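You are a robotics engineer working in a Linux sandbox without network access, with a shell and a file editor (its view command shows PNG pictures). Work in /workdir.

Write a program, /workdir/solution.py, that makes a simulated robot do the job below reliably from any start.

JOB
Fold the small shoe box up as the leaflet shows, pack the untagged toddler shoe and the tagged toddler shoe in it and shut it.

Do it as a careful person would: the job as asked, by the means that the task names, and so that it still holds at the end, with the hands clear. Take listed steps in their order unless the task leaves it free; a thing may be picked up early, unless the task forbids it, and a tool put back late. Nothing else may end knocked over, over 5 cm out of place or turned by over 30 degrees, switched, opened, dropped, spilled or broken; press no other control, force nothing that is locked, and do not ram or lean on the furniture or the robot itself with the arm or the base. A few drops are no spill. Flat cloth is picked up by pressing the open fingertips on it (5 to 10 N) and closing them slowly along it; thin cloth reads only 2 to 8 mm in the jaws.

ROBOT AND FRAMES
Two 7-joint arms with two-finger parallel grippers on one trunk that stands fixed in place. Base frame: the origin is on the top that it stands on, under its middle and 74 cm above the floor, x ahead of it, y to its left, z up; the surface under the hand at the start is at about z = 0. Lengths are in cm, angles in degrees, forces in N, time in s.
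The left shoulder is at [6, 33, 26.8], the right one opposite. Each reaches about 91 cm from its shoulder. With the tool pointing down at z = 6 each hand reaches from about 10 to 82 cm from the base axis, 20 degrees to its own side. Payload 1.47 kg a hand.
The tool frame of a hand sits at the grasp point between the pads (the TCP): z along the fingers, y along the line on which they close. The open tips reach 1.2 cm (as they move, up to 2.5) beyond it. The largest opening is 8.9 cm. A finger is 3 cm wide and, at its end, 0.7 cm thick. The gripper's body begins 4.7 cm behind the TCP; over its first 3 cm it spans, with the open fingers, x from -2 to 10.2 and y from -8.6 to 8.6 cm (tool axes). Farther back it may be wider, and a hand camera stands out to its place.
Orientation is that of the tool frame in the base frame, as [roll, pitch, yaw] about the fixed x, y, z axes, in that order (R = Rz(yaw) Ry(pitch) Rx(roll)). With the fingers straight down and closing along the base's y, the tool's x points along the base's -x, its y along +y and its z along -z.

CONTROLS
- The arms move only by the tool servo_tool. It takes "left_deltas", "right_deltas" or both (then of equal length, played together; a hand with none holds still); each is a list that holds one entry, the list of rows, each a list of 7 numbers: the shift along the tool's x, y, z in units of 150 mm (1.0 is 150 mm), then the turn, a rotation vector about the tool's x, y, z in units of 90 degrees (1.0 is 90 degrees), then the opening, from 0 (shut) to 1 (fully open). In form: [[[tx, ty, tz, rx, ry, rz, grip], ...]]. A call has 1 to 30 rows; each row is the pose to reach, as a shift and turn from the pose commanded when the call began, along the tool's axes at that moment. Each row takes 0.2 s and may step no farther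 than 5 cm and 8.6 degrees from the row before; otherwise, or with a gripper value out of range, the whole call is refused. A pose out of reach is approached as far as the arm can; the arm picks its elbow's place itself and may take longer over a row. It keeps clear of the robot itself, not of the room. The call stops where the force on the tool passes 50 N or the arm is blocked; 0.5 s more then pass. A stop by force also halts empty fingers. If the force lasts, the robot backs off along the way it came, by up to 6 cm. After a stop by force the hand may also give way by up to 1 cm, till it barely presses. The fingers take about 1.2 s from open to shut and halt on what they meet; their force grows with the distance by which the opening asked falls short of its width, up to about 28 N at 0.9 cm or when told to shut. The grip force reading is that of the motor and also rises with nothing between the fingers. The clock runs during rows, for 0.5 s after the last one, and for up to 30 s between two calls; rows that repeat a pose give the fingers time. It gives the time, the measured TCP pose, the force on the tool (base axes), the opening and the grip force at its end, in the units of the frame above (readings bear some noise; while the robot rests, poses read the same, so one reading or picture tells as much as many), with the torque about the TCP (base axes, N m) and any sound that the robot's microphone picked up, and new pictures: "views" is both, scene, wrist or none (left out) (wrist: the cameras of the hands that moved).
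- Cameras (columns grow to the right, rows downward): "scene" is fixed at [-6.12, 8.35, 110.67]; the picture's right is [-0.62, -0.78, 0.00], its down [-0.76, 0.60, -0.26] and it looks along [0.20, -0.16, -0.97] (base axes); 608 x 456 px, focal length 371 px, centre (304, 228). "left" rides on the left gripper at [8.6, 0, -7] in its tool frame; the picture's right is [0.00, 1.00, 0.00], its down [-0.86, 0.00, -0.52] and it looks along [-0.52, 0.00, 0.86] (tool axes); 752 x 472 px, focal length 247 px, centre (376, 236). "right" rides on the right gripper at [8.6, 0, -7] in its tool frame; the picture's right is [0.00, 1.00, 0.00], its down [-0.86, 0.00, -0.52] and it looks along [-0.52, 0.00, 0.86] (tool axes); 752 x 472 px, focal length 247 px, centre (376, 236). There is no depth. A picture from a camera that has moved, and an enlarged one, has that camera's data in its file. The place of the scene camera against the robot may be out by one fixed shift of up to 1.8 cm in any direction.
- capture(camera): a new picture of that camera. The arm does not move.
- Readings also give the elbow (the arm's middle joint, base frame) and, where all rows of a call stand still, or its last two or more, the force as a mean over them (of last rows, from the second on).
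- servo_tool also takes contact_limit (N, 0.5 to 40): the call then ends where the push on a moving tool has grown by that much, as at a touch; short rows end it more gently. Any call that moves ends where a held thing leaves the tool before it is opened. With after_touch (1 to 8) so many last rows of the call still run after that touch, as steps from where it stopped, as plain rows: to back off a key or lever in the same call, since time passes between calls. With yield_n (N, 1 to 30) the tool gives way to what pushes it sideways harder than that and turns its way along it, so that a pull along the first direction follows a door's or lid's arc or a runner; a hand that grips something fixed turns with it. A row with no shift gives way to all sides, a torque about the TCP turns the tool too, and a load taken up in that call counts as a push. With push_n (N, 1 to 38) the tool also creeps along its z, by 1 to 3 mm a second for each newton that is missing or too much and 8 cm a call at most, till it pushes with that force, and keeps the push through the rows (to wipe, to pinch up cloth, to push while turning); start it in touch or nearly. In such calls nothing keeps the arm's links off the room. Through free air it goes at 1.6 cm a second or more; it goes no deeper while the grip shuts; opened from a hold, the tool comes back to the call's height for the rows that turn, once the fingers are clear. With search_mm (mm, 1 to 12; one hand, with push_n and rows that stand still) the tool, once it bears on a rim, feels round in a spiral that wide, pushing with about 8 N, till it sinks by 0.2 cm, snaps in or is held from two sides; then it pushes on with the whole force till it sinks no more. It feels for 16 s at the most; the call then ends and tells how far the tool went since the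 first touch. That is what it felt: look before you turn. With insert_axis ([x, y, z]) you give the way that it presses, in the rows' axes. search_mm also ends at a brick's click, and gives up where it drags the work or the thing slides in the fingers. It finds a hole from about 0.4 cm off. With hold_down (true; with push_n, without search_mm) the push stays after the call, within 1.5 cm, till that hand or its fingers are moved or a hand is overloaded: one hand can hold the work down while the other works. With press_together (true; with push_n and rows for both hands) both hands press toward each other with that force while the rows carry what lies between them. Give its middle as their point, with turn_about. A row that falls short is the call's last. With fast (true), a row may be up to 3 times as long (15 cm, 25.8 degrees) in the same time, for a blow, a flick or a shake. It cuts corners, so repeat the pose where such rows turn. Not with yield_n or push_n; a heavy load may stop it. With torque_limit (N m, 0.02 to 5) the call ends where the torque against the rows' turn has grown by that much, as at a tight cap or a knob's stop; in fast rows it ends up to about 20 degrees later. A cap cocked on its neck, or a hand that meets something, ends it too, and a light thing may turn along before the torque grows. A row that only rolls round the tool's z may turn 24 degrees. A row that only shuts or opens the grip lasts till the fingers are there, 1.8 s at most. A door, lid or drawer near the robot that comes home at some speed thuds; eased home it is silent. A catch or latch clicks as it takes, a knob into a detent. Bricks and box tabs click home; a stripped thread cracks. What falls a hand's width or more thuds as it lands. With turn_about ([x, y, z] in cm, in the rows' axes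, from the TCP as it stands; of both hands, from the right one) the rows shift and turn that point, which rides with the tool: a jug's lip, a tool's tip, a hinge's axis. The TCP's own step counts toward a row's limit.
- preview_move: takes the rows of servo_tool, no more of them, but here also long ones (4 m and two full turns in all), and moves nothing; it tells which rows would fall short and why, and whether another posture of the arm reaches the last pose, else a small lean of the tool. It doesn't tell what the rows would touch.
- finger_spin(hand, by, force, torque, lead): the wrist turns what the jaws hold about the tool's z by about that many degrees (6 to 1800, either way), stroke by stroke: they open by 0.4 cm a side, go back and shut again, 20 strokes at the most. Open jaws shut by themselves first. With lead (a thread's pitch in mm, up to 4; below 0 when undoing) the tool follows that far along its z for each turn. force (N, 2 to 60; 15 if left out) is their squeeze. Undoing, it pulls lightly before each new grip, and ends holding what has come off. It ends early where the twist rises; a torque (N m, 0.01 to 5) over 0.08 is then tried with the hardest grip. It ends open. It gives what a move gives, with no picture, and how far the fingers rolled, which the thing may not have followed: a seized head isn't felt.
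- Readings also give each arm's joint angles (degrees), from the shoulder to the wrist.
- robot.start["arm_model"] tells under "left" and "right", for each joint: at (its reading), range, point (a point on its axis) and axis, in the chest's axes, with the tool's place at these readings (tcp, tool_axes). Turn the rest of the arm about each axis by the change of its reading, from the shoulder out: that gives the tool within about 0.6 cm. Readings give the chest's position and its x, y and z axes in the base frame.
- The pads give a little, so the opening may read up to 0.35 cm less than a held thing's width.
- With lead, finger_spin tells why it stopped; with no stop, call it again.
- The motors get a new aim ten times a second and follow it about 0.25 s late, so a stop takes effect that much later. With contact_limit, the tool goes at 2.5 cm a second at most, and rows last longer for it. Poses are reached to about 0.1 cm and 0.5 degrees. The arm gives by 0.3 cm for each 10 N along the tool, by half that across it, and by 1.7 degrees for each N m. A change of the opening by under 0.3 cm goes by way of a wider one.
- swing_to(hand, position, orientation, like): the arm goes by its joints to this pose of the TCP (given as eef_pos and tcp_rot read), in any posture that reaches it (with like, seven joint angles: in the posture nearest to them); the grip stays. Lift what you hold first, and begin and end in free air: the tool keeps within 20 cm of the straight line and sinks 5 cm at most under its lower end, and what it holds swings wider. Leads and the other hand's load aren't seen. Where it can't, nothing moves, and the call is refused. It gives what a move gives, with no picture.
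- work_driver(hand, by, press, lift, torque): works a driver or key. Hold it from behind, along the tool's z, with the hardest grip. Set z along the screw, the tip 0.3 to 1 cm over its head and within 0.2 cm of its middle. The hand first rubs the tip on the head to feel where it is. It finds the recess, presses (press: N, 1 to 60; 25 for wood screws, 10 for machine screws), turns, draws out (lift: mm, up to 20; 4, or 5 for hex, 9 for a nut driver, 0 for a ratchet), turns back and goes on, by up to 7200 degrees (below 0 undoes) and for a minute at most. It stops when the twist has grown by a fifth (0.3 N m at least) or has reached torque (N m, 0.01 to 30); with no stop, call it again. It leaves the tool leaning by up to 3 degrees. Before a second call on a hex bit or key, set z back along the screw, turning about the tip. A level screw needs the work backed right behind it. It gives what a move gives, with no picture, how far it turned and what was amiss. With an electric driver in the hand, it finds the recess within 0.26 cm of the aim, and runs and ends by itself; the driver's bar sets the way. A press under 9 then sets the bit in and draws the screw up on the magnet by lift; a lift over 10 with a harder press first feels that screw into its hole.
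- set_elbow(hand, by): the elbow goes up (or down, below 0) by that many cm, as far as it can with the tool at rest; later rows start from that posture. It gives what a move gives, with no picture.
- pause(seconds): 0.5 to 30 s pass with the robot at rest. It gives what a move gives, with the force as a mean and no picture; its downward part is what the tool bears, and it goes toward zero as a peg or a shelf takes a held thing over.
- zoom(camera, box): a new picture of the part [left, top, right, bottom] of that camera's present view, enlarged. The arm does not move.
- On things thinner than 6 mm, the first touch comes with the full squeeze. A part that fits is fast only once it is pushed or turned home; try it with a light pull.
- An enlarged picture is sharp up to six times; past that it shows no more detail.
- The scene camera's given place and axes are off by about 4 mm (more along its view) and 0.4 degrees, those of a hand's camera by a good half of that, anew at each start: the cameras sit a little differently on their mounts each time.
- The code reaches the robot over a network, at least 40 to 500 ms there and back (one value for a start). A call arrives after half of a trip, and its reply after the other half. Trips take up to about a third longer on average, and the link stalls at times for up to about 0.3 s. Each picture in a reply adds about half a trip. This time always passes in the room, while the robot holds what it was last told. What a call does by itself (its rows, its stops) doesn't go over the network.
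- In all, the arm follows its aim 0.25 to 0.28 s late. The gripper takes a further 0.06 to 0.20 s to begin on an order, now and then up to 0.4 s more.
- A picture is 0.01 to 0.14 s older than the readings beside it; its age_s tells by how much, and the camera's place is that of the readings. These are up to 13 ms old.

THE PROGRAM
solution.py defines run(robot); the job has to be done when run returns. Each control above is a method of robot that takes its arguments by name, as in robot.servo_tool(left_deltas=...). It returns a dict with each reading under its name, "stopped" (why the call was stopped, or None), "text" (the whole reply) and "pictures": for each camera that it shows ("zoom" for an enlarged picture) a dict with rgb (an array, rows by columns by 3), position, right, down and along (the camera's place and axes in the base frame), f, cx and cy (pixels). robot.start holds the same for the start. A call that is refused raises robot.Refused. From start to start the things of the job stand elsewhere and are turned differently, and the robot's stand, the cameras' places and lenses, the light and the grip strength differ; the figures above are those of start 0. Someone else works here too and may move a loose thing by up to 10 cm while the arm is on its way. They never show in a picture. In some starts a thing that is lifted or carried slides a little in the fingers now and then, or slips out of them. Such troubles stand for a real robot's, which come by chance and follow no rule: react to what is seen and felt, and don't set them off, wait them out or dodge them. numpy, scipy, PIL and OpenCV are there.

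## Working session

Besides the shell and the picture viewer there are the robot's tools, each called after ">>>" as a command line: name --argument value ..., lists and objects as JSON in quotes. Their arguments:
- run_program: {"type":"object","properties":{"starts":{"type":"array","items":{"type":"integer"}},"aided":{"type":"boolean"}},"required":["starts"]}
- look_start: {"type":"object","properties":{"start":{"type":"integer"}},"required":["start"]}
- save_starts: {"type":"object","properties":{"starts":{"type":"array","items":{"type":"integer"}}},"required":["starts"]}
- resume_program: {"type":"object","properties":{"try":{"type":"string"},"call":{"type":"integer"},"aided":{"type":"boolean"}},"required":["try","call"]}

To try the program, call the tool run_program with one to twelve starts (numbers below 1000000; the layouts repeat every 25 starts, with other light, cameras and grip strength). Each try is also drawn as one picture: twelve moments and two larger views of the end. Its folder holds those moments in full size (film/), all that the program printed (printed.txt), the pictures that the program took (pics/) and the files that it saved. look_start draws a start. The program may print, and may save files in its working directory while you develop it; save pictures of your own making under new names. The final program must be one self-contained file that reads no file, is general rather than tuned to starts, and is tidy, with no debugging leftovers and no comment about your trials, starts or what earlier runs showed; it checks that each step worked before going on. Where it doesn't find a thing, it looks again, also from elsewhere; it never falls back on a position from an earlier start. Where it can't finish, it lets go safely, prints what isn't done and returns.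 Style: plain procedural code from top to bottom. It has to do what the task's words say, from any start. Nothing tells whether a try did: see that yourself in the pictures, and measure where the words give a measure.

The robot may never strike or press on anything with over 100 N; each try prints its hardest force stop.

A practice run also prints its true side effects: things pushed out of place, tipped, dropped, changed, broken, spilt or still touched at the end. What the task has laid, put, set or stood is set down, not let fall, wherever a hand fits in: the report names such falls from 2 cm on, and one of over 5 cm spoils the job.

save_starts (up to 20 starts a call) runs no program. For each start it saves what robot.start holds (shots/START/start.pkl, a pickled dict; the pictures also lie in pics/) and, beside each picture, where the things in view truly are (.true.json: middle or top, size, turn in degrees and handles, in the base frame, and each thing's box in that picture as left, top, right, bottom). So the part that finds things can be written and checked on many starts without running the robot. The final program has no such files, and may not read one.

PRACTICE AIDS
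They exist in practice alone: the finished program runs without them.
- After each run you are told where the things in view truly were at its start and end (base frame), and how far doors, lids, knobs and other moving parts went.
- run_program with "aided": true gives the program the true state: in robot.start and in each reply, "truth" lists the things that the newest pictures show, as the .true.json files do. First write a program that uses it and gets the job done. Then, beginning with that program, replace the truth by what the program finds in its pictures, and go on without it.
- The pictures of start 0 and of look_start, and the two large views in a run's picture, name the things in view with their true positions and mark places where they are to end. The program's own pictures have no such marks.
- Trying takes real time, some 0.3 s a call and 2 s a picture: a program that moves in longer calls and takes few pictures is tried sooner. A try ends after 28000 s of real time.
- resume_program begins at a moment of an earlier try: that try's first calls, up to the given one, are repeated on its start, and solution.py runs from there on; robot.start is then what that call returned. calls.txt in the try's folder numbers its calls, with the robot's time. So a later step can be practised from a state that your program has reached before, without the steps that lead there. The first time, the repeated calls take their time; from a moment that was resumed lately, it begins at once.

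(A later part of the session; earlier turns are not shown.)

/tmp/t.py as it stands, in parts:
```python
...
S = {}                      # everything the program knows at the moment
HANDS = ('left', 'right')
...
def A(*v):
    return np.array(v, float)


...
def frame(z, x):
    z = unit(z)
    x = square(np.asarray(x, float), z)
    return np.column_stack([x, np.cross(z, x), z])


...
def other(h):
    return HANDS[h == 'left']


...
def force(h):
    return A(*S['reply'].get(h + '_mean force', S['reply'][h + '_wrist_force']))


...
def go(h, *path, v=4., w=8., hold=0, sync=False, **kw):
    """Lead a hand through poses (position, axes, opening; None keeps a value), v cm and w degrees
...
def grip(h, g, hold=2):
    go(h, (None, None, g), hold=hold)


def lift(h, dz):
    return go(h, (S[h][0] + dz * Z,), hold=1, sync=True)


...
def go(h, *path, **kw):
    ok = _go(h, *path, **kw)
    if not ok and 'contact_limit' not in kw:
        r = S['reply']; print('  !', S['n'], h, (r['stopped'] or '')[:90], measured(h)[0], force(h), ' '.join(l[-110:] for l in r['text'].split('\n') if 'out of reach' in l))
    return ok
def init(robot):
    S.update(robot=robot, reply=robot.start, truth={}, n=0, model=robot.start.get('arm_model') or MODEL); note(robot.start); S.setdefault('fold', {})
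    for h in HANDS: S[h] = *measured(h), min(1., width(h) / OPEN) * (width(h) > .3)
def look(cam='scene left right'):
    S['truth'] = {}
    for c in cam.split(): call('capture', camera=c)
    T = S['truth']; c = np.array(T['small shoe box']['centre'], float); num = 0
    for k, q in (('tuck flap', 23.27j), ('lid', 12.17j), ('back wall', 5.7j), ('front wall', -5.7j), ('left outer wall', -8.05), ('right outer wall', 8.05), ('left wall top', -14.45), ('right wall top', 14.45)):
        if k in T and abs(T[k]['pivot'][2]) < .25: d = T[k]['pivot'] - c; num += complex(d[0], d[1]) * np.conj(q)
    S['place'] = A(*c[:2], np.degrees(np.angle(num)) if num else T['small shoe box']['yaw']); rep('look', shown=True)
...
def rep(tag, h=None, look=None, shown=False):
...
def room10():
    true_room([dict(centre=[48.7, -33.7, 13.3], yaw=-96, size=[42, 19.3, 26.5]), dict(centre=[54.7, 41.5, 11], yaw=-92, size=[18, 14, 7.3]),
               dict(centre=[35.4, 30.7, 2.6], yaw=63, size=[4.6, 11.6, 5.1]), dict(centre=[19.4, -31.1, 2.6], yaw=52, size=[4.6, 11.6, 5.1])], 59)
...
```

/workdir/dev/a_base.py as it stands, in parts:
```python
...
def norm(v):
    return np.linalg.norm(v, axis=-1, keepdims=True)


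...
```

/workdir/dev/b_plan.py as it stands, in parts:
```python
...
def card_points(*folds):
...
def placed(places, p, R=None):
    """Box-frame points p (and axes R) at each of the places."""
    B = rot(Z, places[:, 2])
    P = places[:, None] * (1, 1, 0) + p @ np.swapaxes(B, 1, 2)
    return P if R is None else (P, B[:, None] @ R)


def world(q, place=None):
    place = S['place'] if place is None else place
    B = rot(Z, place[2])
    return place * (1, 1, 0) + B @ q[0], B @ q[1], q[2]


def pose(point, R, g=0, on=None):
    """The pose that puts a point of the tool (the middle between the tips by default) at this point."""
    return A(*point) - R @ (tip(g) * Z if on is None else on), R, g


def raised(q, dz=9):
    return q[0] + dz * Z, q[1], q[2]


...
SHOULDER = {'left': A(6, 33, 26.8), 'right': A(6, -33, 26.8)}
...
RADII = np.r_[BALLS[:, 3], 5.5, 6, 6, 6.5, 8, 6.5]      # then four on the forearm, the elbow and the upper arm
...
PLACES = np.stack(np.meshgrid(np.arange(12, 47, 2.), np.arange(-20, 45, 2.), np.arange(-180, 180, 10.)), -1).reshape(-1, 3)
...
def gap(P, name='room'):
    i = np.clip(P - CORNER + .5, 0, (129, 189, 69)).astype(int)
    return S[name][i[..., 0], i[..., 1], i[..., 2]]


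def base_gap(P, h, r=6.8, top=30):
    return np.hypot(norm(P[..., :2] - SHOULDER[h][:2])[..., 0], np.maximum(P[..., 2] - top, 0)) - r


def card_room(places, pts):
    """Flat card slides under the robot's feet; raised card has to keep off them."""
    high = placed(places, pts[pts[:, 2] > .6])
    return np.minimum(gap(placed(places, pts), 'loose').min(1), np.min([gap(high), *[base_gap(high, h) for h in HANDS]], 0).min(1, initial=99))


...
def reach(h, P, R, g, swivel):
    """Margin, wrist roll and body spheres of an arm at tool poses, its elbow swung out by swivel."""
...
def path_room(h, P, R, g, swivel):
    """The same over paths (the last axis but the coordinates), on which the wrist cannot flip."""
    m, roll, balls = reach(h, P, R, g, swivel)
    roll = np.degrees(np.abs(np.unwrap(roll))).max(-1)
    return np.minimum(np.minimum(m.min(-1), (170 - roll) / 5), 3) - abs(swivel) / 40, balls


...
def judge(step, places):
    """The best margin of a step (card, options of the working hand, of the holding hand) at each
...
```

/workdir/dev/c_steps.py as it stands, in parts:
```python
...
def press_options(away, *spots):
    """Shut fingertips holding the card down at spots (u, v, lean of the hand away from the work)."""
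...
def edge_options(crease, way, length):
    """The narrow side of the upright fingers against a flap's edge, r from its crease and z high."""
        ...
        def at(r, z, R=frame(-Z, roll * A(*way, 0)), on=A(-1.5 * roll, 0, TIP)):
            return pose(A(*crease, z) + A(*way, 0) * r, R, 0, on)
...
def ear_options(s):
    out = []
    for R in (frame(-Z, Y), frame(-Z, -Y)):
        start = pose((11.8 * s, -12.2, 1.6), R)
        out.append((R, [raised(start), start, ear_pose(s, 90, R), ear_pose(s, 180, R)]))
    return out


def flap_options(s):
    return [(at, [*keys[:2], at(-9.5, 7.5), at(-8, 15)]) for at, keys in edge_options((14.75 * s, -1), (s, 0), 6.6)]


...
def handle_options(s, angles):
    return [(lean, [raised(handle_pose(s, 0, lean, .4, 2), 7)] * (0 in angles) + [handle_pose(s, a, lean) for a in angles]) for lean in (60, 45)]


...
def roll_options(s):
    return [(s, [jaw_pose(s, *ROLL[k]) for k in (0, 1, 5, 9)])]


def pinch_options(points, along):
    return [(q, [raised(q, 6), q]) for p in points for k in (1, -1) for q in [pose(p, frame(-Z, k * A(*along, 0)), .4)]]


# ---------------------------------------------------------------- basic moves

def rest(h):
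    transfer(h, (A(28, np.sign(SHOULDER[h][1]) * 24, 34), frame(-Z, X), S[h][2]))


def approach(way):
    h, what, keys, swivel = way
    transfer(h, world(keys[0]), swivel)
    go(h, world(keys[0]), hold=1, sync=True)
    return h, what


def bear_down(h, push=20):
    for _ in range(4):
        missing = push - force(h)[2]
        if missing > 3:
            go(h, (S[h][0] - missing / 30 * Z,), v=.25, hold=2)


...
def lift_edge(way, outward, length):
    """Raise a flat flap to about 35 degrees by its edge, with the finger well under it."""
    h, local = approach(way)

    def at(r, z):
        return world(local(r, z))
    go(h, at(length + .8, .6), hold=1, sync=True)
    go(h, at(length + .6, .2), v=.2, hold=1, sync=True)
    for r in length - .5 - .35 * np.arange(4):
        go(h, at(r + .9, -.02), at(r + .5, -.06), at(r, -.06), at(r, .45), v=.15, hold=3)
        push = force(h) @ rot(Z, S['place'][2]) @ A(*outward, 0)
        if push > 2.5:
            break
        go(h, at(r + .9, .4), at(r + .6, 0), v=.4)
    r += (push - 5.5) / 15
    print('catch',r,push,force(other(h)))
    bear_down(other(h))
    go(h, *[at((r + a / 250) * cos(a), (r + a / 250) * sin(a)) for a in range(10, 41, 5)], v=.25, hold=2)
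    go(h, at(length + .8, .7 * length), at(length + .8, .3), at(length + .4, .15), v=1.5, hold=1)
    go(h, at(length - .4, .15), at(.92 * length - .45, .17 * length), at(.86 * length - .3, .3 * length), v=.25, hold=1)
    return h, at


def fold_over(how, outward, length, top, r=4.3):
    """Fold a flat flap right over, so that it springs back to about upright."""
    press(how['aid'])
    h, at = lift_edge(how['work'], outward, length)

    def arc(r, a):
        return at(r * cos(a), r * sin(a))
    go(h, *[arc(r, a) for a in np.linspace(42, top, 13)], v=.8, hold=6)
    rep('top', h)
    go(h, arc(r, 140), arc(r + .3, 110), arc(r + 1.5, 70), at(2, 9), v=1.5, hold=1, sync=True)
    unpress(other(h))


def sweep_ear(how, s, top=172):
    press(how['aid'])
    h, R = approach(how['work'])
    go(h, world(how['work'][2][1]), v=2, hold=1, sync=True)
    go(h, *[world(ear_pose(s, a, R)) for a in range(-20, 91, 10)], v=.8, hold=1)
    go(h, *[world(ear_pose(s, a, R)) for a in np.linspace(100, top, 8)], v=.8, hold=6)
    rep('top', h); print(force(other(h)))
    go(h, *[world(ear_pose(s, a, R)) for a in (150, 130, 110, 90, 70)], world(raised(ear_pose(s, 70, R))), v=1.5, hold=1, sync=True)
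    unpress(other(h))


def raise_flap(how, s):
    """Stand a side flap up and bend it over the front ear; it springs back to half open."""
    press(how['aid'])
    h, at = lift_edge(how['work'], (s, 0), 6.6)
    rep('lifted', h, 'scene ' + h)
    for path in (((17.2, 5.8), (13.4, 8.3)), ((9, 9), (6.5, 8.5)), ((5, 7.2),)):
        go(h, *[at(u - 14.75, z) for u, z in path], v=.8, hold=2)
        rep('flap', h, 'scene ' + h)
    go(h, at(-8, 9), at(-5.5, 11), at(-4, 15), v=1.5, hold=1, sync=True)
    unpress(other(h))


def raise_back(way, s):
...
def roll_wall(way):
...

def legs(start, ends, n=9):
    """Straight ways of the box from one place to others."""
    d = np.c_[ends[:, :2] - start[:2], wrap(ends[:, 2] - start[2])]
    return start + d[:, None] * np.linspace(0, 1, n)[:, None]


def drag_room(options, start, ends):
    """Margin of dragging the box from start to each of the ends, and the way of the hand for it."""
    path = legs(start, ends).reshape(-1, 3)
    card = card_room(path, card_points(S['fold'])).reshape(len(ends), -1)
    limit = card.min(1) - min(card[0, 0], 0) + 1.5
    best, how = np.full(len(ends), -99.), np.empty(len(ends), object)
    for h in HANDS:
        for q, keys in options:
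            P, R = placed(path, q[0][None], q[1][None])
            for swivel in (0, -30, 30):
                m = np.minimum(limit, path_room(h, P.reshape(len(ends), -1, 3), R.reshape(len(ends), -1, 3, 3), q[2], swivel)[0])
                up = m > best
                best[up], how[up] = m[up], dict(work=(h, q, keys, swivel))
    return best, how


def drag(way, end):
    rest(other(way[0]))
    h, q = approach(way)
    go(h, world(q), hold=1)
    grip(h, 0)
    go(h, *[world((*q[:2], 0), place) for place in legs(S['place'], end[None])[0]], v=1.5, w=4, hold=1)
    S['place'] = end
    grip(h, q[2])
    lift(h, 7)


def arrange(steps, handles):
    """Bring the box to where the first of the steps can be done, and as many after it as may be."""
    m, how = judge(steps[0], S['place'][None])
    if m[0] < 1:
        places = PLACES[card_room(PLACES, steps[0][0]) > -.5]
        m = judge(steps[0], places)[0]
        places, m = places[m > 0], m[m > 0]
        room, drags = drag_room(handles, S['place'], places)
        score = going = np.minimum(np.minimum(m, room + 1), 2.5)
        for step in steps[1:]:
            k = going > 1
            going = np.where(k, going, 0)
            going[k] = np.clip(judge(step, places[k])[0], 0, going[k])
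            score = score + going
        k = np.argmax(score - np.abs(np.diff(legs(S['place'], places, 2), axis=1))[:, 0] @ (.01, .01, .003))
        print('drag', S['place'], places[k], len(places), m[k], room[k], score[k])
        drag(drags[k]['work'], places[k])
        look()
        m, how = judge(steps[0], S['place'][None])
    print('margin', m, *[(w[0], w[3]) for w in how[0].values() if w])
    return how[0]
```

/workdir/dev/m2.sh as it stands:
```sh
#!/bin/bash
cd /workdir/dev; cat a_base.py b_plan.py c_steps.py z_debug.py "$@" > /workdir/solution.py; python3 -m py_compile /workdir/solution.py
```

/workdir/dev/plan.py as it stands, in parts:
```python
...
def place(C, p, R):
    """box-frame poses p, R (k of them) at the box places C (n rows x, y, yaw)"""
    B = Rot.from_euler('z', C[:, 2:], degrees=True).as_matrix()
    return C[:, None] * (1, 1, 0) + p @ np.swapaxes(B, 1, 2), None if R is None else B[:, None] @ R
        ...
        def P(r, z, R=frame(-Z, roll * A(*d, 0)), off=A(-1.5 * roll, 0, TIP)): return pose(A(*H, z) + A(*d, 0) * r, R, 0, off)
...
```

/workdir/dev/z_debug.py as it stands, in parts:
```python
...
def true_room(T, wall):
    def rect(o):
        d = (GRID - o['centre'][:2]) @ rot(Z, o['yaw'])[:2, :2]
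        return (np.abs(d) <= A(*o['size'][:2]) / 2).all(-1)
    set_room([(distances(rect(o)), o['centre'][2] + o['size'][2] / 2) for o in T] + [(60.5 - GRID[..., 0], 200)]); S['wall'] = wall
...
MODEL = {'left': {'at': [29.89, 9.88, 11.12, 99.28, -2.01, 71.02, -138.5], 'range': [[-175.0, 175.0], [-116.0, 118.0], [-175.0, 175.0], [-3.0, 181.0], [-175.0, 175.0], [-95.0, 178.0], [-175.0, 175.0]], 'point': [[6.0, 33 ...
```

View /workdir/runs/032_start10/film.png

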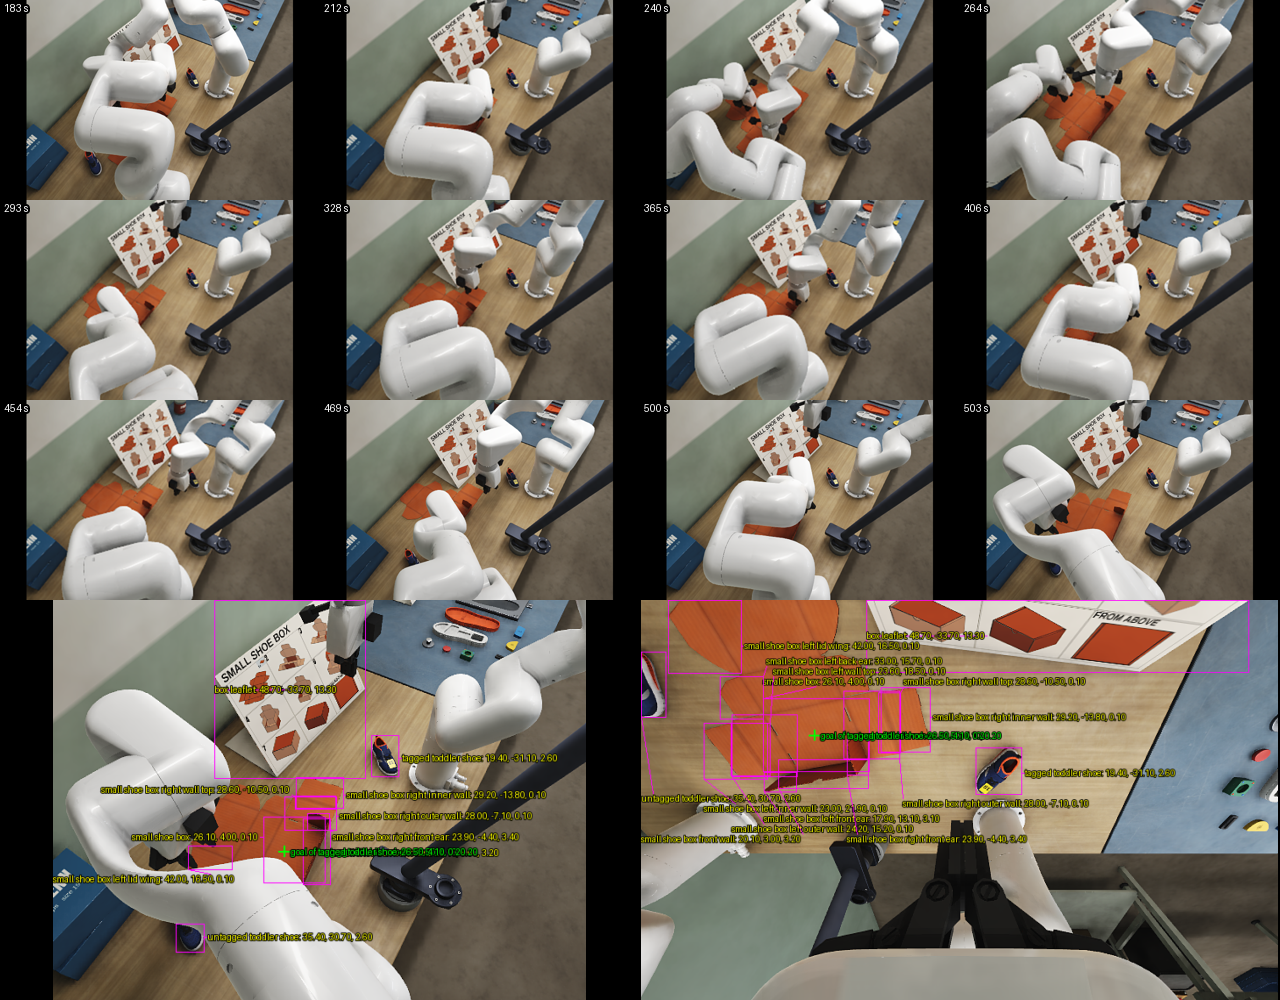

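```bash
cd /workdir/dev && python3 - <<'EOF'
s=open('c_steps.py').read()
old=s[s.index("def pinch_options"):s.index("# ---------------------------------------------------------------- basic moves")]
new='''def pinch_options(points, along, wide=.5, shift=0 * Y):
    """Jaws over a standing wall; they close from this opening and from beside it by shift."""
    return [(pose(p, R), [raised(q, 6), q]) for p in points for k in (1, -1)
            for R in [frame(-Z, k * A(*along, 0))] for q in [pose(p + shift, R, wide)]]


FRONT_HANDLES = pinch_options([(u, -5.7, 3.3) for u in (-4, 0, 4)], (1, 0), 1, -1.6 * Y)


'''
s=s.replace(old,new)
old=s[s.index("def drag(way"):s.index("def arrange")]
new='''def pinch(way):
    h, q = approach(way)
    go(h, world(way[2][1]), v=2, hold=1)
    go(h, world((q[0] + (way[2][1][0] - q[0]) / 4, q[1], .2)), v=.2, hold=1)
    go(h, world(q), hold=3)
    return h, q


def drag(way, end):
    rest(other(way[0]))
    h, q = pinch(way)
    go(h, *[world(q, place) for place in legs(S['place'], end[None])[0]], v=1.5, w=4, hold=1)
    S['place'] = end
    grip(h, .35)
    lift(h, 7)


'''
s=s.replace(old,new)
s=s.replace("m = np.minimum(limit, path_room(h, P.reshape(len(ends), -1, 3), R.reshape(len(ends), -1, 3, 3), q[2], swivel)[0])","m = np.minimum(limit, path_room(h, P.reshape(len(ends), -1, 3), R.reshape(len(ends), -1, 3, 3), keys[0][2], swivel)[0])")
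s=s.replace("def arrange(steps, handles):","def arrange(steps, handles, always=False):").replace("    if m[0] < 1:\n        places","    if m[0] < .5 or always:\n        places")
s=s.replace("""    print('catch',r,push,force(other(h)))\n""","")
s=s.replace("v=.8, hold=6)\n    rep('top', h)\n    go(h, arc","v=.8, hold=16)\n    rep('top', h)\n    go(h, arc")
s=s.replace("rep('top', h); print(force(other(h)))","rep('top', h)")
old=s[s.index("    rep('lifted'"):s.index("    go(h, at(-8, 9)")]
s=s.replace(old,"    go(h, *[at(u - 14.75, z) for u, z in ((17.2, 5.8), (13.4, 8.3), (9, 9), (6.5, 8.5), (5, 7.2))], v=.8, hold=8)\n    rep('flap', h, 'scene ' + h)\n")
open('c_steps.py','w').write(s)
EOF
cat > e19.py <<'EOF'
def run(robot):
    init(robot); room10(); S['fold']=F={}; look('scene right'); lift('left',6)
    card=card_points({'front':82},{'front':150})
    front=(card,edge_options((-3,-5.7),(0,-1),6.3),press_options((0,1),(-3,16,15)))
    for h in HANDS: rest(h)
    m,how=judge(front,S['place'][None]); print(m)
    fold_over(how[0],(0,-1),6.3,155); F['front']=82; look()
    card=card_points(F)
    ears={s:(card,ear_options(s),press_options((0,1),(0,17,0),(0,10.5,15),(0,17,15))) for s in (1,-1)}
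    backs={s:(card,edge_options((7.8*s,8.3),(s,0),5.4),press_options((-s,0),(-13*s,4,0),(-5*s,8.3,22),(-13*s,4,15))) for s in (1,-1)}
    flap={s:(card,flap_options(s),press_options((-s,0),(-13*s,0,0),(-13*s,0,15))) for s in (1,-1)}
    todo=[ears[1],ears[-1],backs[1],backs[-1],flap[1]]
    for i,s in enumerate((1,-1)):
        how=arrange(todo[i:],FRONT_HANDLES)
        for h in HANDS: rest(h)
        sweep_ear(how,s); F['front ear',s]=90; look()
    for i,s in enumerate((1,-1)):
        how=arrange(todo[2+i:],FRONT_HANDLES)
        for h in HANDS: rest(h)
        fold_over(how,(s,0),5.4,164,3.8); F['back ear',s]=90; look()
    how=arrange([flap[1]],FRONT_HANDLES,True)
    for h in HANDS: rest(h)
    raise_flap(how,1); F.update({('outer',1):35,('top',1):35,('inner',1):11}); look()
    card=card_points(F); up=card_points({**F,'back':90})
    R=(np.r_[card,up],[o for o in handle_options(-1,(0,45,90)) if o[0]==60],[])
    L=(up,roll_options(1),[o for o in handle_options(-1,(90,)) if o[0]==60])
    how=arrange([R,L],FRONT_HANDLES,True); print(judge(L,S['place'][None])[0])
    for h in HANDS: rest(h)
    look()
EOF
./m2.sh e19.py
```

```text
(no output)
```

>>> resume_program --try "023_start10" --call 46 --aided true

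```text
start 10: the program ran to its end; ended at 496 s after 225 calls; force stops 0; side effects: none; picture: runs/033_start10/film.png
truly, at the start (base frame, cm): small shoe box middle [17.3, 7.3, 0.1], turned -100.0 degrees; untagged toddler shoe middle [35.4, 30.7, 2.6], turned 63.0 degrees; small shoe box inside top [17.7, 7.3, 0.2], turned -100.0 degrees; tagged toddler shoe middle [19.4, -31.1, 2.6], turned 52.0 degrees; small shoe box tuck flap middle [43.0, 2.8, 0.1], turned to -0.0 degrees (shut 90.0, open 0.0); small shoe box right lid wing middle [33.1, -5.3, 0.1], turned to 0.0 degrees (shut 90.0, open 0.0); small shoe box lid middle [34.7, 4.3, 0.1], turned to -0.0 degrees (shut 90.0, open 0.0); box leaflet middle [48.7, -33.7, 13.3], turned -96.0 degrees; small shoe box right back ear middle [24.1, -4.4, 0.1], turned to 0.0 degrees (shut 90.0, open 0.0); small shoe box left lid wing middle [36.5, 13.7, 0.1], turned to 0.0 degrees (shut 90.0, open 0.0); packed blue carton middle [54.7, 41.5, 11.0], turned -92.0 degrees; small shoe box back wall middle [26.1, 5.8, 0.1], turned to -0.0 degrees (shut 90.0, open 0.0); small shoe box left back ear middle [27.7, 16.0, 0.1], turned to 0.0 degrees (shut 90.0, open 0.0); packed blue carton middle [54.5, 42.0, 3.7], turned -87.0 degrees; small shoe box left inner wall middle [20.5, 25.2, 0.1], turned to 0.0 degrees (shut 90.0, open 0.0); small shoe box right outer wall middle [15.3, -3.8, 0.1], turned to -0.0 degrees (shut 90.0, open 0.0)
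truly, at the end (base frame, cm): small shoe box middle [35.9, -4.0, 0.1], turned 10.0 degrees; untagged toddler shoe middle [35.3, 31.1, 2.6], turned 68.0 degrees; small shoe box inside top [35.8, -3.6, 0.2], turned 10.0 degrees; tagged toddler shoe middle [19.4, -31.1, 2.6], turned 52.0 degrees; small shoe box tuck flap middle [31.5, 21.8, 0.1], turned to 0.2 degrees (shut 90.0, open 0.0); small shoe box left front ear middle [28.6, -8.7, 3.3], turned to 87.6 degrees (shut 90.0, open 0.0); small shoe box front wall middle [36.9, -9.9, 3.3], turned to 85.6 degrees (shut 90.0, open 0.0); box leaflet middle [50.7, -34.2, 13.3], turned -101.0 degrees; small shoe box lid middle [32.9, 13.5, 0.1], turned to 0.0 degrees (shut 90.0, open 0.0); small shoe box left lid wing middle [23.4, 12.0, 0.2], turned to 1.3 degrees (shut 90.0, open 0.0); small shoe box left back ear middle [26.9, 3.4, 2.6], turned to 94.8 degrees (shut 90.0, open 0.0); small shoe box right lid wing middle [42.5, 15.2, 0.1], turned to 0.9 degrees (shut 90.0, open 0.0); small shoe box left outer wall middle [24.7, -5.9, 0.1], turned to 0.1 degrees (shut 90.0, open 0.0); small shoe box left wall top middle [21.4, -6.4, 0.1], turned to 1.1 degrees (shut 90.0, open 0.0); small shoe box right back ear middle [41.9, 5.9, 2.6], turned to 95.5 degrees (shut 90.0, open 0.0); small shoe box left inner wall middle [18.0, -7.0, 0.2], turned to 0.0 degrees (shut 90.0, open 0.0)
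truly, parts that move: small shoe box tuck flap turns from 90 (shut) to 0 (open) degrees: -0 at the start, -0 to 0.2 on the way, 0.2 at the end; small shoe box right lid wing turns from 90 (shut) to 0 (open) degrees: 0 at the start, 0 to 1 on the way, 0.9 at the end; small shoe box lid turns from 90 (shut) to 0 (open) degrees: -0 at the start, -0 to 0.4 on the way, 0 at the end; small shoe box right back ear turns from 90 (shut) to 0 (open) degrees: 0 at the start, 0 to 166.2 on the way, 95.5 at the end; small shoe box left lid wing turns from 90 (shut) to 0 (open) degrees: 0 at the start, 0 to 1.4 on the way, 1.3 at the end; small shoe box back wall turns from 90 (shut) to 0 (open) degrees: -0 at the start, -0.2 to 1.4 on the way, -0 at the end; small shoe box left back ear turns from 90 (shut) to 0 (open) degrees: 0 at the start, 0 to 165.3 on the way, 94.8 at the end; small shoe box left inner wall turns from 90 (shut) to 0 (open) degrees: 0 at the start, 0 to 0.1 on the way, 0 at the end
 2 look box[23.6, 8.3, 0.1] -97.0 t0 
[0.62]
 27 top p[-3.1 -3.34 1.96] F[ 1. -3.1 7. ] w0.00
 33 look box[24.0, 8.3, 0.1] -97.0 t0 fw=85 lfe=-6 rfe=-6
drag [ 24.     8.3  -97.28] [ 22.   2. -80.] 766 2.146685633848901 1.1622776985168457 7.58043215014582
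 48 look box[22.0, 2.1, 0.1] -80.0 t0 fw=85 lfe=-6 rfe=-6
margin [2.19] ('left', -30) ('right', 30)
 66 top p[ 4.16 -3.48 1.52] F[0.5 0.7 0.8] w0.01
 72 look box[22.1, 4.4, 0.1] -86.0 t0 fw=75 rfe=76
drag [ 22.1    4.4  -85.77] [32. -4. 40.] 1014 3.0 1.0 8.0
 90 look box[32.0, -4.0, 0.1] 40.0 t0 fw=85 lfe=-6 rfe=76
margin [3.] ('right', 0) ('left', 0)
105 top p[-3.92 -3.27 1.56] F[-0.2 0.3 -0. ] w0.02
111 look box[32.3, -3.7, 0.1] 41.0 t0 fw=78 lfe=88 rfe=76
margin [3.] ('left', 0) ('right', 0)
130 top p[5.72 8.35 1.13] F[0.2 0. 0.2] w0.00
136 look box[32.4, -3.6, 0.1] 41.0 t0 lfe=88 rbe=96 rfe=76
margin [2.6] ('right', 0) ('left', 0)
154 top p[-5.67 8.13 1.09] F[0.2 0.2 0.6] w0.02
160 look box[32.5, -3.6, 0.1] 41.0 t0 lbe=95 lfe=88 rbe=96 rfe=76
drag [32.5  -3.6  41.03] [32. -4. 40.] 669 2.974938391967017 0.5 1.5
175 look box[31.9, -4.2, 0.1] 40.0 t0 fw=86 lbe=95 lfe=88 rbe=96 rfe=76
margin [2.75] ('left', 0) ('right', 0)
195 flap p[ 6.46 -1.02 7.29] F[0.5 0. 0.6] w0.03 box[31.9, -4.2, 0.1] 40.0 t0 fw=78 lbe=95 lfe=88 rbe=96 rfe=84 riw=94 row=67 rwt=11
203 look box[31.9, -4.2, 0.1] 40.0 t0 fw=78 lbe=95 lfe=88 rbe=96 rfe=76 riw=51 row=33
drag [31.9  -4.2  39.89] [36. -4. 10.] 548 2.5010966990277836 1.5 2.5
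218 look box[35.9, -4.0, 0.1] 10.0 t0 fw=86 lbe=95 lfe=88 rbe=96 rfe=76 riw=51 row=25
margin [2.68] ('left', 0)
[-99.]
225 look box[35.9, -4.0, 0.1] 10.0 t0 fw=86 lbe=95 lfe=88 rbe=96
```

```bash
cd /workdir/dev && cat t3.py | head -40; cat diag.py | head -30; cat ../lg.py
```

```text
import re
room10(); S['model']=MODEL; S['left']=S['right']=(0,0,0)
NAMES='tip linkL linkR bodyL bodyR body2L body2R block cam bracket wrist flange C f25 f50 f75 elbow upper'.split()
D=json.load(open('/workdir/runs/029_start10/prev.json'))
def follow(h,q,d,L):
    p,R=forward(h,q)[:2]
    for t in np.linspace(0,L,12)[1:]:
        for _ in range(3):
            P,Q,pts,ax=forward(h,q); e=np.r_[(p+d*t-P)/30,Rot.from_matrix(R@Q.T).as_rotvec()]
            J=np.vstack([np.cross(ax,P-pts).T/30,ax.T]); q=q+np.degrees(J.T@np.linalg.solve(J@J.T+1e-4*np.eye(6),e))
    return q
res={}
for i,o in enumerate(D):
    m=re.search(r'row 1: (.*?); short by ([\d.]+)',o['text'])
    if not m: continue
    h=o['h']; d=A(*o['d']); L=np.linalg.norm(d)-float(m[2]); q=follow(h,A(*o['q']),unit(d),L)
    b=body(h,q); ob=body(other(h),A(*o['qo']))
    dd=norm(b[:,None]-ob)[...,0]-RADII[:,None]-RADII; a,c=np.unravel_index(dd.argmin(),dd.shape)
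    pole=np.hypot(b[:,0],b[:,1])-5.5-RADII; bg=(base_gap(b,other(h))-RADII)[:14]
    res.setdefault((i%9,m[1]),[]).append('%.1f:%s-%s'%(dd.min(),NAMES[a],NAMES[c]) if i%9<4 else 'a%.0f p%.1f:%s b%.1f:%s'%(dd.min(),pole.min(),NAMES[pole.argmin()],bg.min(),NAMES[bg.argmin()]))
for k in sorted(res): print(k,len(res[k]),' | '.join(res[k][:14]))
print()
def bulge(h,q,side,up,r):
    P,R,pts,ax=forward(h,q); u=unit(pts[2]-pts[1]); return pts[1]+side*ax[1]+up*u
rows=[]
for i,o in enumerate(D):
    m=re.search(r'row 1: (.*?); short by ([\d.]+)',o['text'])
    if not m or 'other arm' not in m[1]: continue
    h=o['h']; d=A(*o['d']); L=np.linalg.norm(d)-float(m[2]); q=follow(h,A(*o['q']),unit(d),L); rows.append((h,q,A(*o['qo'])))
rows.append(('right',posture('right',A(15.09,15.92,14.79),frame(-Z,X),0),A(-18.7,36.5,57.0,125.5,-47.2,43.1,68.8)))
for h,q,qo in rows:
    b=body(h,q); ob=body(other(h),qo); dd=(norm(b[:,None]-ob)[...,0]-RADII[:,None]-RADII)
    if dd.min()>.8:
        P,R,pts,ax=forward(other(h),qo); u=unit(pts[2]-pts[1]); F=A(ax[1],np.cross(ax[1],u),u)
        k=(norm(b-pts[1])[:,0]-RADII).argmin(); a,c=np.unravel_index(dd.argmin(),dd.shape)
        print(h,'%.1f %s-%s'%(dd.min(),NAMES[a],NAMES[c]),NAMES[k],F@(b[k]-pts[1]),'surf %.1f'%(norm(b[k]-pts[1])[0]-RADII[k]),[ '%.1f'%(norm(b-bulge(other(h),qo,sd,up,0))[:,0]-RADII).min() for sd,up in ((-7,0),(-7,8),(7,0),(7,8))])
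NAMES='tip linkL linkR bodyL bodyR body2L body2R block cam bracket wrist flange C f25 f50 f75 elbow upper'.split()
def why(h,C,keys,sw):
    P,R=place(C,A(*[q[0] for q in keys]),A(*[q[1] for q in keys])); m,roll,b=reach(h,P,R,max(q[2] for q in keys),sw); b=b[0]
    out=[]
    for n,f in [('T%d'%i,[t]) for i,t in enumerate(S['things'])]+[('pole',OWN[:1]),('plate',OWN[1:2]),('base',OWN[2:])]:
        g=gap(b,f)-RADII
        if n=='base': g=g[:,:14]
        k,j=np.unravel_index(g.argmin(),g.shape)
        if g.min()<2: out.append('%s-%s@%d %.1f'%(n,NAMES[j],k,g.min()))
    D=norm(b[:,12]-SHOULDER[h])[:,0]
    if D.min()<16.5 or D.max()>61.5: out.append('D %.1f %.1f'%(D.min(),D.max()))
    r=np.abs(np.degrees(np.unwrap(np.radians(roll[0])))).max()
    if r>160: out.append('roll %.0f'%r)
    if S['wall']-12-b[:,16,1].max()<2: out.append('wall')
    return b,out
def explain(C,step):
    C=A(C); outline,work,aid=step; print('  card %.1f'%card_room(C,outline)[0])
    for h in HANDS:
        m,pick,_=rate(h,C,work); m2,pick2,_=rate(other(h),C,aid)
        b,o=why(h,C,work[pick[0,0]][1],pick[0,1]); b2,o2=why(other(h),C,aid[pick2[0,0]][1],pick2[0,1])
        d=norm(b[:,:,None]-b2[-1][None,None])[...,0]-RADII[:,None]-RADII; d[:,:10,:10]=99; k,i,j=np.unravel_index(d.argmin(),d.shape)
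        print('  ',h,'%.1f'%m[0],pick[0],o,'| aid %.1f'%m2[0],pick2[0],o2,'| apart %.1f %s-%s@%d'%(d.min(),NAMES[i],NAMES[j],k))
import json,sys,glob,numpy as np
np.set_printoptions(precision=2,suppress=True,linewidth=200)
d=sorted(glob.glob('/workdir/runs/*'))[-1]
a,b=int(sys.argv[1]),int(sys.argv[2]); hs=sys.argv[3:] or ['left','right']
for l in map(json.loads,open(d+'/log.jsonl')):
    r=l['r']
    if a<=l['n']<=b and 'left_eef_pos' in r:
        print(l['n'],r['t'],''.join(k[0] for k in l['kw'] if 'delt' in k),*[('%s %s F%s w%s'%(r[h+'_eef_pos'],r[h+'_tcp_rot'],r.get(h+'_mean force',r[h+'_wrist_force']),r[h+'_width'])).replace(',','') for h in hs],(r['stopped'] or '')[:30])
```

View /workdir/runs/033_start10/film.png

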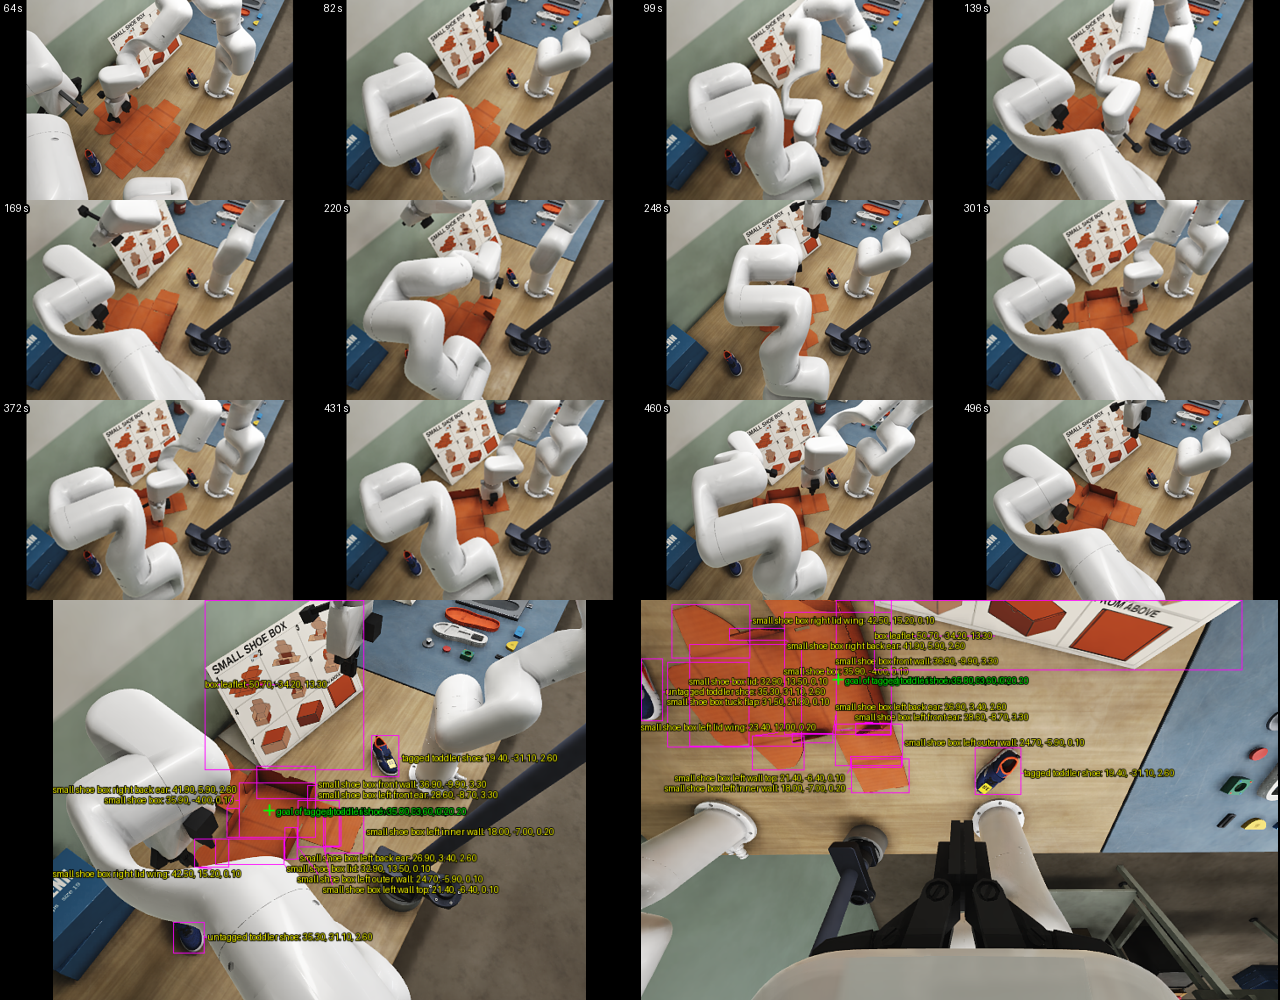

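```bash
cd /workdir && cat > mv.py <<'EOF'
import json,sys,glob,numpy as np
d=sys.argv[1] if len(sys.argv)>1 else sorted(glob.glob('/workdir/runs/*'))[-1]
last={}
for l in map(json.loads,open(d+'/log.jsonl')):
    for o in l['r'].get('truth') or []:
        if o['name'].startswith('small shoe box') or 'carton' in o['name']: continue
        v=np.r_[o['centre'],o['yaw']/5]
        if o['name'] in last and np.abs(v-last[o['name']][0]).max()>.25: print(o['name'],'between',last[o['name']][1],l['n'],last[o['name']][0]*[1,1,1,5],o['centre'],o['yaw'])
        last[o['name']]=v,l['n']
EOF
python3 mv.py; python3 lg.py 50 68 | cut -c1-170
```

```text
untagged toddler shoe between 83 84 [35.4 30.7  2.6 63. ] [35.3, 31.1, 2.6] 68.0
box leaflet between 51 91 [ 48.7 -33.7  13.3 -96. ] [50.7, -34.2, 13.3] -101.0
50 164.4  [28.02 24.01 34.01] [180.0 0.1 0.1] F[-0.9 -0.2 0.8] w0.01 [28.06 -24.0 34.02] [179.9 0.0 0.2] F[0.5 -0.1 0.5] w3.12 
51 165.9 r [28.02 24.0 34.01] [180.0 0.1 0.1] F[0.05 -0.36 0.05] w0.01 [28.0 -24.05 34.0] [179.9 0.0 0.2] F[-0.02 0.01 0.19] w0.02 
52 167.7  [28.02 24.02 34.01] [180.0 0.1 0.1] F[0.2 -0.2 0.3] w0.01 [45.26 -20.4 51.49] [-179.5 -46.1 -18.8] F[0.4 0.4 -0.3] w0.02 
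53 169.0  [28.02 24.03 34.01] [180.0 0.1 0.1] F[0.0 0.4 0.3] w0.01 [48.1 -2.63 37.41] [169.8 -40.0 4.8] F[-0.3 -0.5 0.4] w0.02 
54 170.6  [28.02 24.01 34.01] [180.0 0.1 0.1] F[-0.9 0.5 0.0] w0.01 [38.65 5.23 11.43] [-179.9 0.2 10.2] F[0.0 -0.3 -0.1] w0.02 
55 171.7 r [28.02 24.0 34.01] [180.0 0.1 0.1] F[-0.5 -0.5 -0.7] w0.01 [38.84 5.09 11.44] [-180.0 -0.2 10.4] F[-1.3 0.7 -0.2] w0.02 
56 173.1 r [28.02 24.0 34.01] [180.0 0.1 0.1] F[0.0 0.1 0.2] w0.01 [38.59 4.98 3.21] [-180.0 -0.1 10.4] F[-0.2 -0.3 -0.1] w0.02 
57 175.0 r [28.02 24.0 34.01] [180.0 0.1 0.1] F[0.15 0.25 -0.03] w0.01 [38.75 5.24 2.63] [179.9 -0.2 10.4] F[0.01 -1.77 4.6] w0.02 
58 176.6 r [28.01 24.0 34.01] [180.0 0.1 0.1] F[0.11 -0.01 -0.15] w0.01 [38.85 5.41 2.6] [179.9 -0.2 10.5] F[-2.77 -5.44 15.66] w0.02 
59 177.9 r [28.01 24.0 34.02] [180.0 0.1 0.1] F[0.11 -0.21 -0.03] w0.01 [38.85 5.42 2.59] [179.9 -0.2 10.5] F[-4.38 -6.74 20.21] w0.02 
60 180.4  [41.5 47.27 46.07] [158.7 -41.0 76.7] F[0.2 0.4 -0.1] w0.01 [38.85 5.42 2.59] [179.9 -0.2 10.5] F[-3.7 -6.7 20.2] w0.02 
61 182.7  [28.78 19.02 18.19] [173.9 22.1 79.4] F[-0.2 -0.3 0.3] w0.01 [38.85 5.43 2.59] [179.9 -0.2 10.5] F[-4.3 -6.8 19.9] w0.02 
62 185.1  [12.08 -11.77 13.12] [-180.0 -0.2 10.4] F[0.2 0.2 1.0] w0.01 [38.86 5.44 2.59] [179.9 -0.2 10.5] F[-4.6 -6.9 20.3] w0.02 
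63 186.1 l [12.14 -11.61 12.98] [179.9 0.0 10.3] F[-0.9 0.8 -0.7] w0.01 [38.86 5.44 2.59] [179.9 -0.2 10.5] F[-5.1 -6.3 20.4] w0.02 
64 188.0 l [12.14 -11.62 3.99] [-179.8 0.0 10.3] F[0.2 -0.6 -0.3] w0.01 [38.86 5.44 2.59] [179.9 -0.2 10.5] F[-4.5 -7.1 19.0] w0.02 
65 193.4 l [21.84 -7.32 4.19] [-179.9 0.0 10.4] F[-1.2 -5.2 2.2] w0.01 [38.97 5.65 2.6] [-179.7 -0.3 10.2] F[-0.6 -1.2 16.2] w0.02 
66 197.2 l [19.32 -2.61 3.96] [179.9 0.0 10.3] F[0.78 -0.41 0.81] w0.01 [39.13 5.86 2.59] [-179.3 -0.5 10.3] F[2.38 3.64 13.33] w0.02 
67 200.9 l [21.45 -8.88 13.13] [179.9 0.0 10.3] F[0.4 0.1 -0.6] w0.01 [39.12 5.85 2.59] [-179.3 -0.5 10.4] F[2.1 3.8 13.4] w0.02 
68 201.9 r [21.44 -8.89 13.12] [180.0 0.1 10.3] F[-0.6 0.1 1.1] w0.01 [38.8 5.26 4.61] [-180.0 0.1 10.3] F[-0.2 -0.9 0.1] w0.02 
```

```bash
cd /workdir/dev && cat lay.py && cat > off.py <<'EOF'
import glob,time
WALL={0:49,8:49,12:49,1:59,10:59}
def truth(n):
    T={}
    for f in glob.glob('/workdir/shots/%d/pics/*.true.json'%n):
        d=json.load(open(f)); d=d if isinstance(d,list) else [v for v in d.values() if isinstance(v,list)][0]
        for o in d: T[o['name'],tuple(o['centre'])]=o
    return list(T.values())
def layout(n,shoes=True):
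    T=truth(n); wall=WALL.get(n,69)
    things=[o for o in T if 'leaflet' in o['name'] or (shoes and 'toddler' in o['name'])]
    if n==0: things.append(dict(centre=[48,-40,13.3],yaw=-90,size=[42,19.3,26.5]))
    things.append(dict(centre=[54.7,wall-17.5,7.3],yaw=-92,size=[18,14,14.7]))
    true_room(things,wall); S['model']=MODEL; S['left']=S['right']=(0,0,0)
    b=[o for o in T if o['name']=='small shoe box'][0]; S['place']=A(*b['centre'][:2],b['yaw'])
NAMES='tip linkL linkR bodyL bodyR body2L body2R block cam bracket wrist flange C f25 f50 f75 elbow upper'.split()
def why(way,place):
    h,_,keys,sw=way; P,R=placed(place[None],A(*[q[0] for q in keys]),A(*[q[1] for q in keys]))
    m,roll,b=reach(h,P,R,max(q[2] for q in keys),sw); b=b[0]; out=[]
    for n,g in (('loose',gap(b,'loose')-RADII),('room',gap(b)-RADII),('obase',(base_gap(b,other(h))-RADII)[:,:14]),('osh',(norm(b-SHOULDER[other(h)]-4*Z)[...,0]-14.5-RADII)[:,:14])):
        k,j=np.unravel_index(g.argmin(),g.shape)
        if g.min()<2: out.append('%s-%s@%d %.1f'%(n,NAMES[j],k,g.min()))
    D=norm(b[:,12]-SHOULDER[h])[:,0]
    if D.min()<16.5 or D.max()>61.5: out.append('D %.1f %.1f'%(D.min(),D.max()))
    r=np.abs(np.degrees(np.unwrap(roll[0]))).max()
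    if r>160: out.append('roll %.0f'%r)
    if S['wall']-12-b[:,16,1].max()<2: out.append('wall')
    return b,out
def explain(how,place):
    b,o=why(how['work'],place); s='%s%d %s'%(how['work'][0][0],how['work'][3],o)
    if how['aid']:
        b2,o2=why(how['aid'],place); d=norm(b[:,1:,None]-b2[-1,1:][None,None])[...,0]-RADII[1:,None]-RADII[1:]; k,i,j=np.unravel_index(d.argmin(),d.shape)
        s+=' | aid%d %s | apart %.1f %s-%s@%d'%(how['aid'][3],o2,d.min(),NAMES[i+1],NAMES[j+1],k)
    return s
def survey(name,step,n):
    pl=PLACES[card_room(PLACES,step[0])>-.5]; m,how=judge(step,pl); k=np.argmax(m)
    print(n,name,len(pl),(m>0).sum(),(m>1).sum(),'best %.1f'%m[k],pl[k],'yaws',np.unique(pl[m>0,2]//30*30).astype(int), explain(how[k],pl[k]) if how[k] and m[k]<1.5 else '')
    return pl,m
EOF
cat > o.sh <<'EOF'
#!/bin/bash
cd /workdir/dev; cat a_base.py b_plan.py c_steps.py z_debug.py off.py "$@" > /tmp/o.py; python3 /tmp/o.py
EOF
chmod +x o.sh; cat > t4.py <<'EOF'
F={'front':85,('outer',1):35,('top',1):35,('inner',1):11}
for s in (1,-1): F['front ear',s]=F['back ear',s]=90
up=card_points({**F,'back':90})
for n in (10,0,5,6):
    layout(n)
    for lean in (60,45):
        o=[o for o in handle_options(-1,(90,)) if o[0]==lean]
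        survey('L%d'%lean,(up,roll_options(1),o),n)
    survey('R60',(np.r_[card_points(F),up],[o for o in handle_options(-1,(0,45,90)) if o[0]==60],[]),n)
EOF
time ./o.sh t4.py
```

```text
import json,glob
def truth(k):
    T={}
    for f in glob.glob(f'/workdir/shots/{k}/pics/*.true.json'):
        for o in json.load(open(f))['things']: T[o['name'],tuple(o.get('centre',()))]=o
    return list(T.values())
if __name__=='__main__':
  for k in range(13):
    print(k,'; '.join('%s %s %s'%(o['name'].replace('toddler shoe','').replace('small shoe ','').replace('packed blue ','').replace('box leaflet','leaf'),o['centre'][:2],o['yaw']) for o in sorted(truth(k),key=lambda o:o['name']) if 'yaw' in o and 'centre' in o and 'goal' not in o['name']))Traceback (most recent call last):
  File "/tmp/o.py", line 750, in <module>
    layout(n)
    ~~~~~~^^^
  File "/tmp/o.py", line 717, in layout
    T=truth(n); wall=WALL.get(n,69)
  File "/tmp/o.py", line 714, in truth
    for o in d: T[o['name'],tuple(o['centre'])]=o
                                  ~^^^^^^^^^^
KeyError: 'centre'

real	0m1.195s
user	0m1.039s
sys	0m0.231s
```

```bash
cd /workdir/dev && sed -i "s/for o in d: T\[o\['name'\],tuple(o\['centre'\])\]=o/for o in d: T[o['name'],tuple(o.get('centre',()))]=o/; s/if 'leaflet' in o\['name'\] or (shoes and 'toddler' in o\['name'\])\]/if 'size' in o and 'centre' in o and 'goal' not in o['name'] and ('leaflet' in o['name'] or (shoes and 'toddler' in o['name']))]/" off.py && time ./o.sh t4.py
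```

```text
10 L60 6793 1124 721 best 1.2 [ 28.  18. -40.] yaws [-180 -150 -120  -90  -60  -30    0   30   60   90  120  150] l-30 [] | aid0 ['osh-flange@0 1.5'] | apart 1.2 linkL-bodyR@3
10 L45 6793 1051 638 best 1.7 [24. 38. 60.] yaws [-180 -150 -120  -90  -60  -30    0   30   60   90  120  150] 
10 R60 3174 556 349 best 3.0 [ 38.  10. 130.] yaws [-180 -120  -90  -60  -30    0   30   60   90  120  150] 
0 L60 9202 1394 871 best 1.2 [28. 28. 60.] yaws [-180 -150 -120  -90  -60  -30    0   30   60   90  120  150] l0 ['loose-cam@1 1.4', 'room-cam@1 1.4', 'wall'] | aid0 [] | apart 1.2 linkL-bodyR@3
0 L45 9202 1237 706 best 1.7 [26.  8. 10.] yaws [-180 -150 -120  -90  -60  -30    0   30   60   90  120  150] 
0 R60 3866 780 515 best 3.0 [ 32. -10. -10.] yaws [-180 -150 -120  -90  -60  -30    0   30   60   90  120  150] 
5 L60 3861 395 204 best 1.2 [20. 20. 20.] yaws [-180 -150 -120  -90  -60    0   30   60   90] l0 [] | aid0 [] | apart 1.2 linkL-bodyR@3
5 L45 3861 302 124 best 1.7 [26. 24. 10.] yaws [-180 -150 -120  -90  -60  -30    0   30   60] 
5 R60 1000 76 46 best 3.0 [ 38.  34. 120.] yaws [  0  30 120 150] 
6 L60 5925 610 372 best 1.2 [26. 18. 10.] yaws [-180 -150 -120  -90  -60  -30    0   30   60   90] l0 ['loose-cam@3 1.3', 'room-cam@3 1.3'] | aid0 [] | apart 1.2 linkL-bodyR@3
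6 L45 5925 462 220 best 1.7 [26. 20. 10.] yaws [-180 -150 -120  -90  -60  -30    0   30   60   90] 
6 R60 2716 287 174 best 3.0 [ 38.  34. 120.] yaws [-180 -150  -60  -30    0   30   90  120  150] 
real	0m48.495s
user	0m37.065s
sys	0m11.623s
```

```bash
cd /workdir/dev && python3 - <<'EOF'
s=open('c_steps.py').read()
s=s.replace("limit = card.min(1) - min(card[0, 0], 0) + 1.5","limit = card.min(1) - min(card[0, 0] - 1, 0)").replace("def legs(start, ends, n=9)","def legs(start, ends, n=15)")
open('c_steps.py','w').write(s)
EOF
cat > e20.py <<'EOF'
def sound(): return ' '.join(l for l in S['reply']['text'].split('\n') if 'sound' in l.lower() or 'click' in l)
def run(robot):
    init(robot); room10(); S['fold']=F={'front':85,('outer',1):25,('top',1):0,('inner',1):51}
    for s in (1,-1): F['front ear',s]=F['back ear',s]=90
    look('scene right')
    if S['truth'].get('left back ear',{}).get('now',0)<80: return
    card=card_points(F); up=card_points({**F,'back':90})
    R=(np.r_[card,up],[o for o in handle_options(-1,(0,45,90)) if o[0]==60],[])
    L=(up,roll_options(1),[o for o in handle_options(-1,(90,)) if o[0]==60])
    places=PLACES[card_room(PLACES,R[0])>0]
    mR,hR=judge(R,places); k=mR>0; places,mR,hR=places[k],mR[k],hR[k]
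    mL,hL=judge(L,places); k=np.array([bool(a) and a['aid'][0]==b['work'][0] for a,b in zip(hL,hR)])&(mL>0)
    places,mR,hR,mL,hL=places[k],mR[k],hR[k],mL[k],hL[k]
    room,drags=drag_room(FRONT_HANDLES,S['place'],places)
    k=np.argmax(np.minimum(np.minimum(mR,mL+.5),room+1)); print(len(places),places[k],mR[k],mL[k],room[k])
    drag(drags[k]['work'],places[k]); look()
    for h in HANDS: rest(h)
    raise_back(hR[k]['work'],-1); F['back']=90
    h=hR[k]['work'][0]; bear_down(h,8); rep('down',h,'scene')
    roll_wall(hL[k]['work'])
EOF
./m2.sh e20.py
```

```text
(no output)
```

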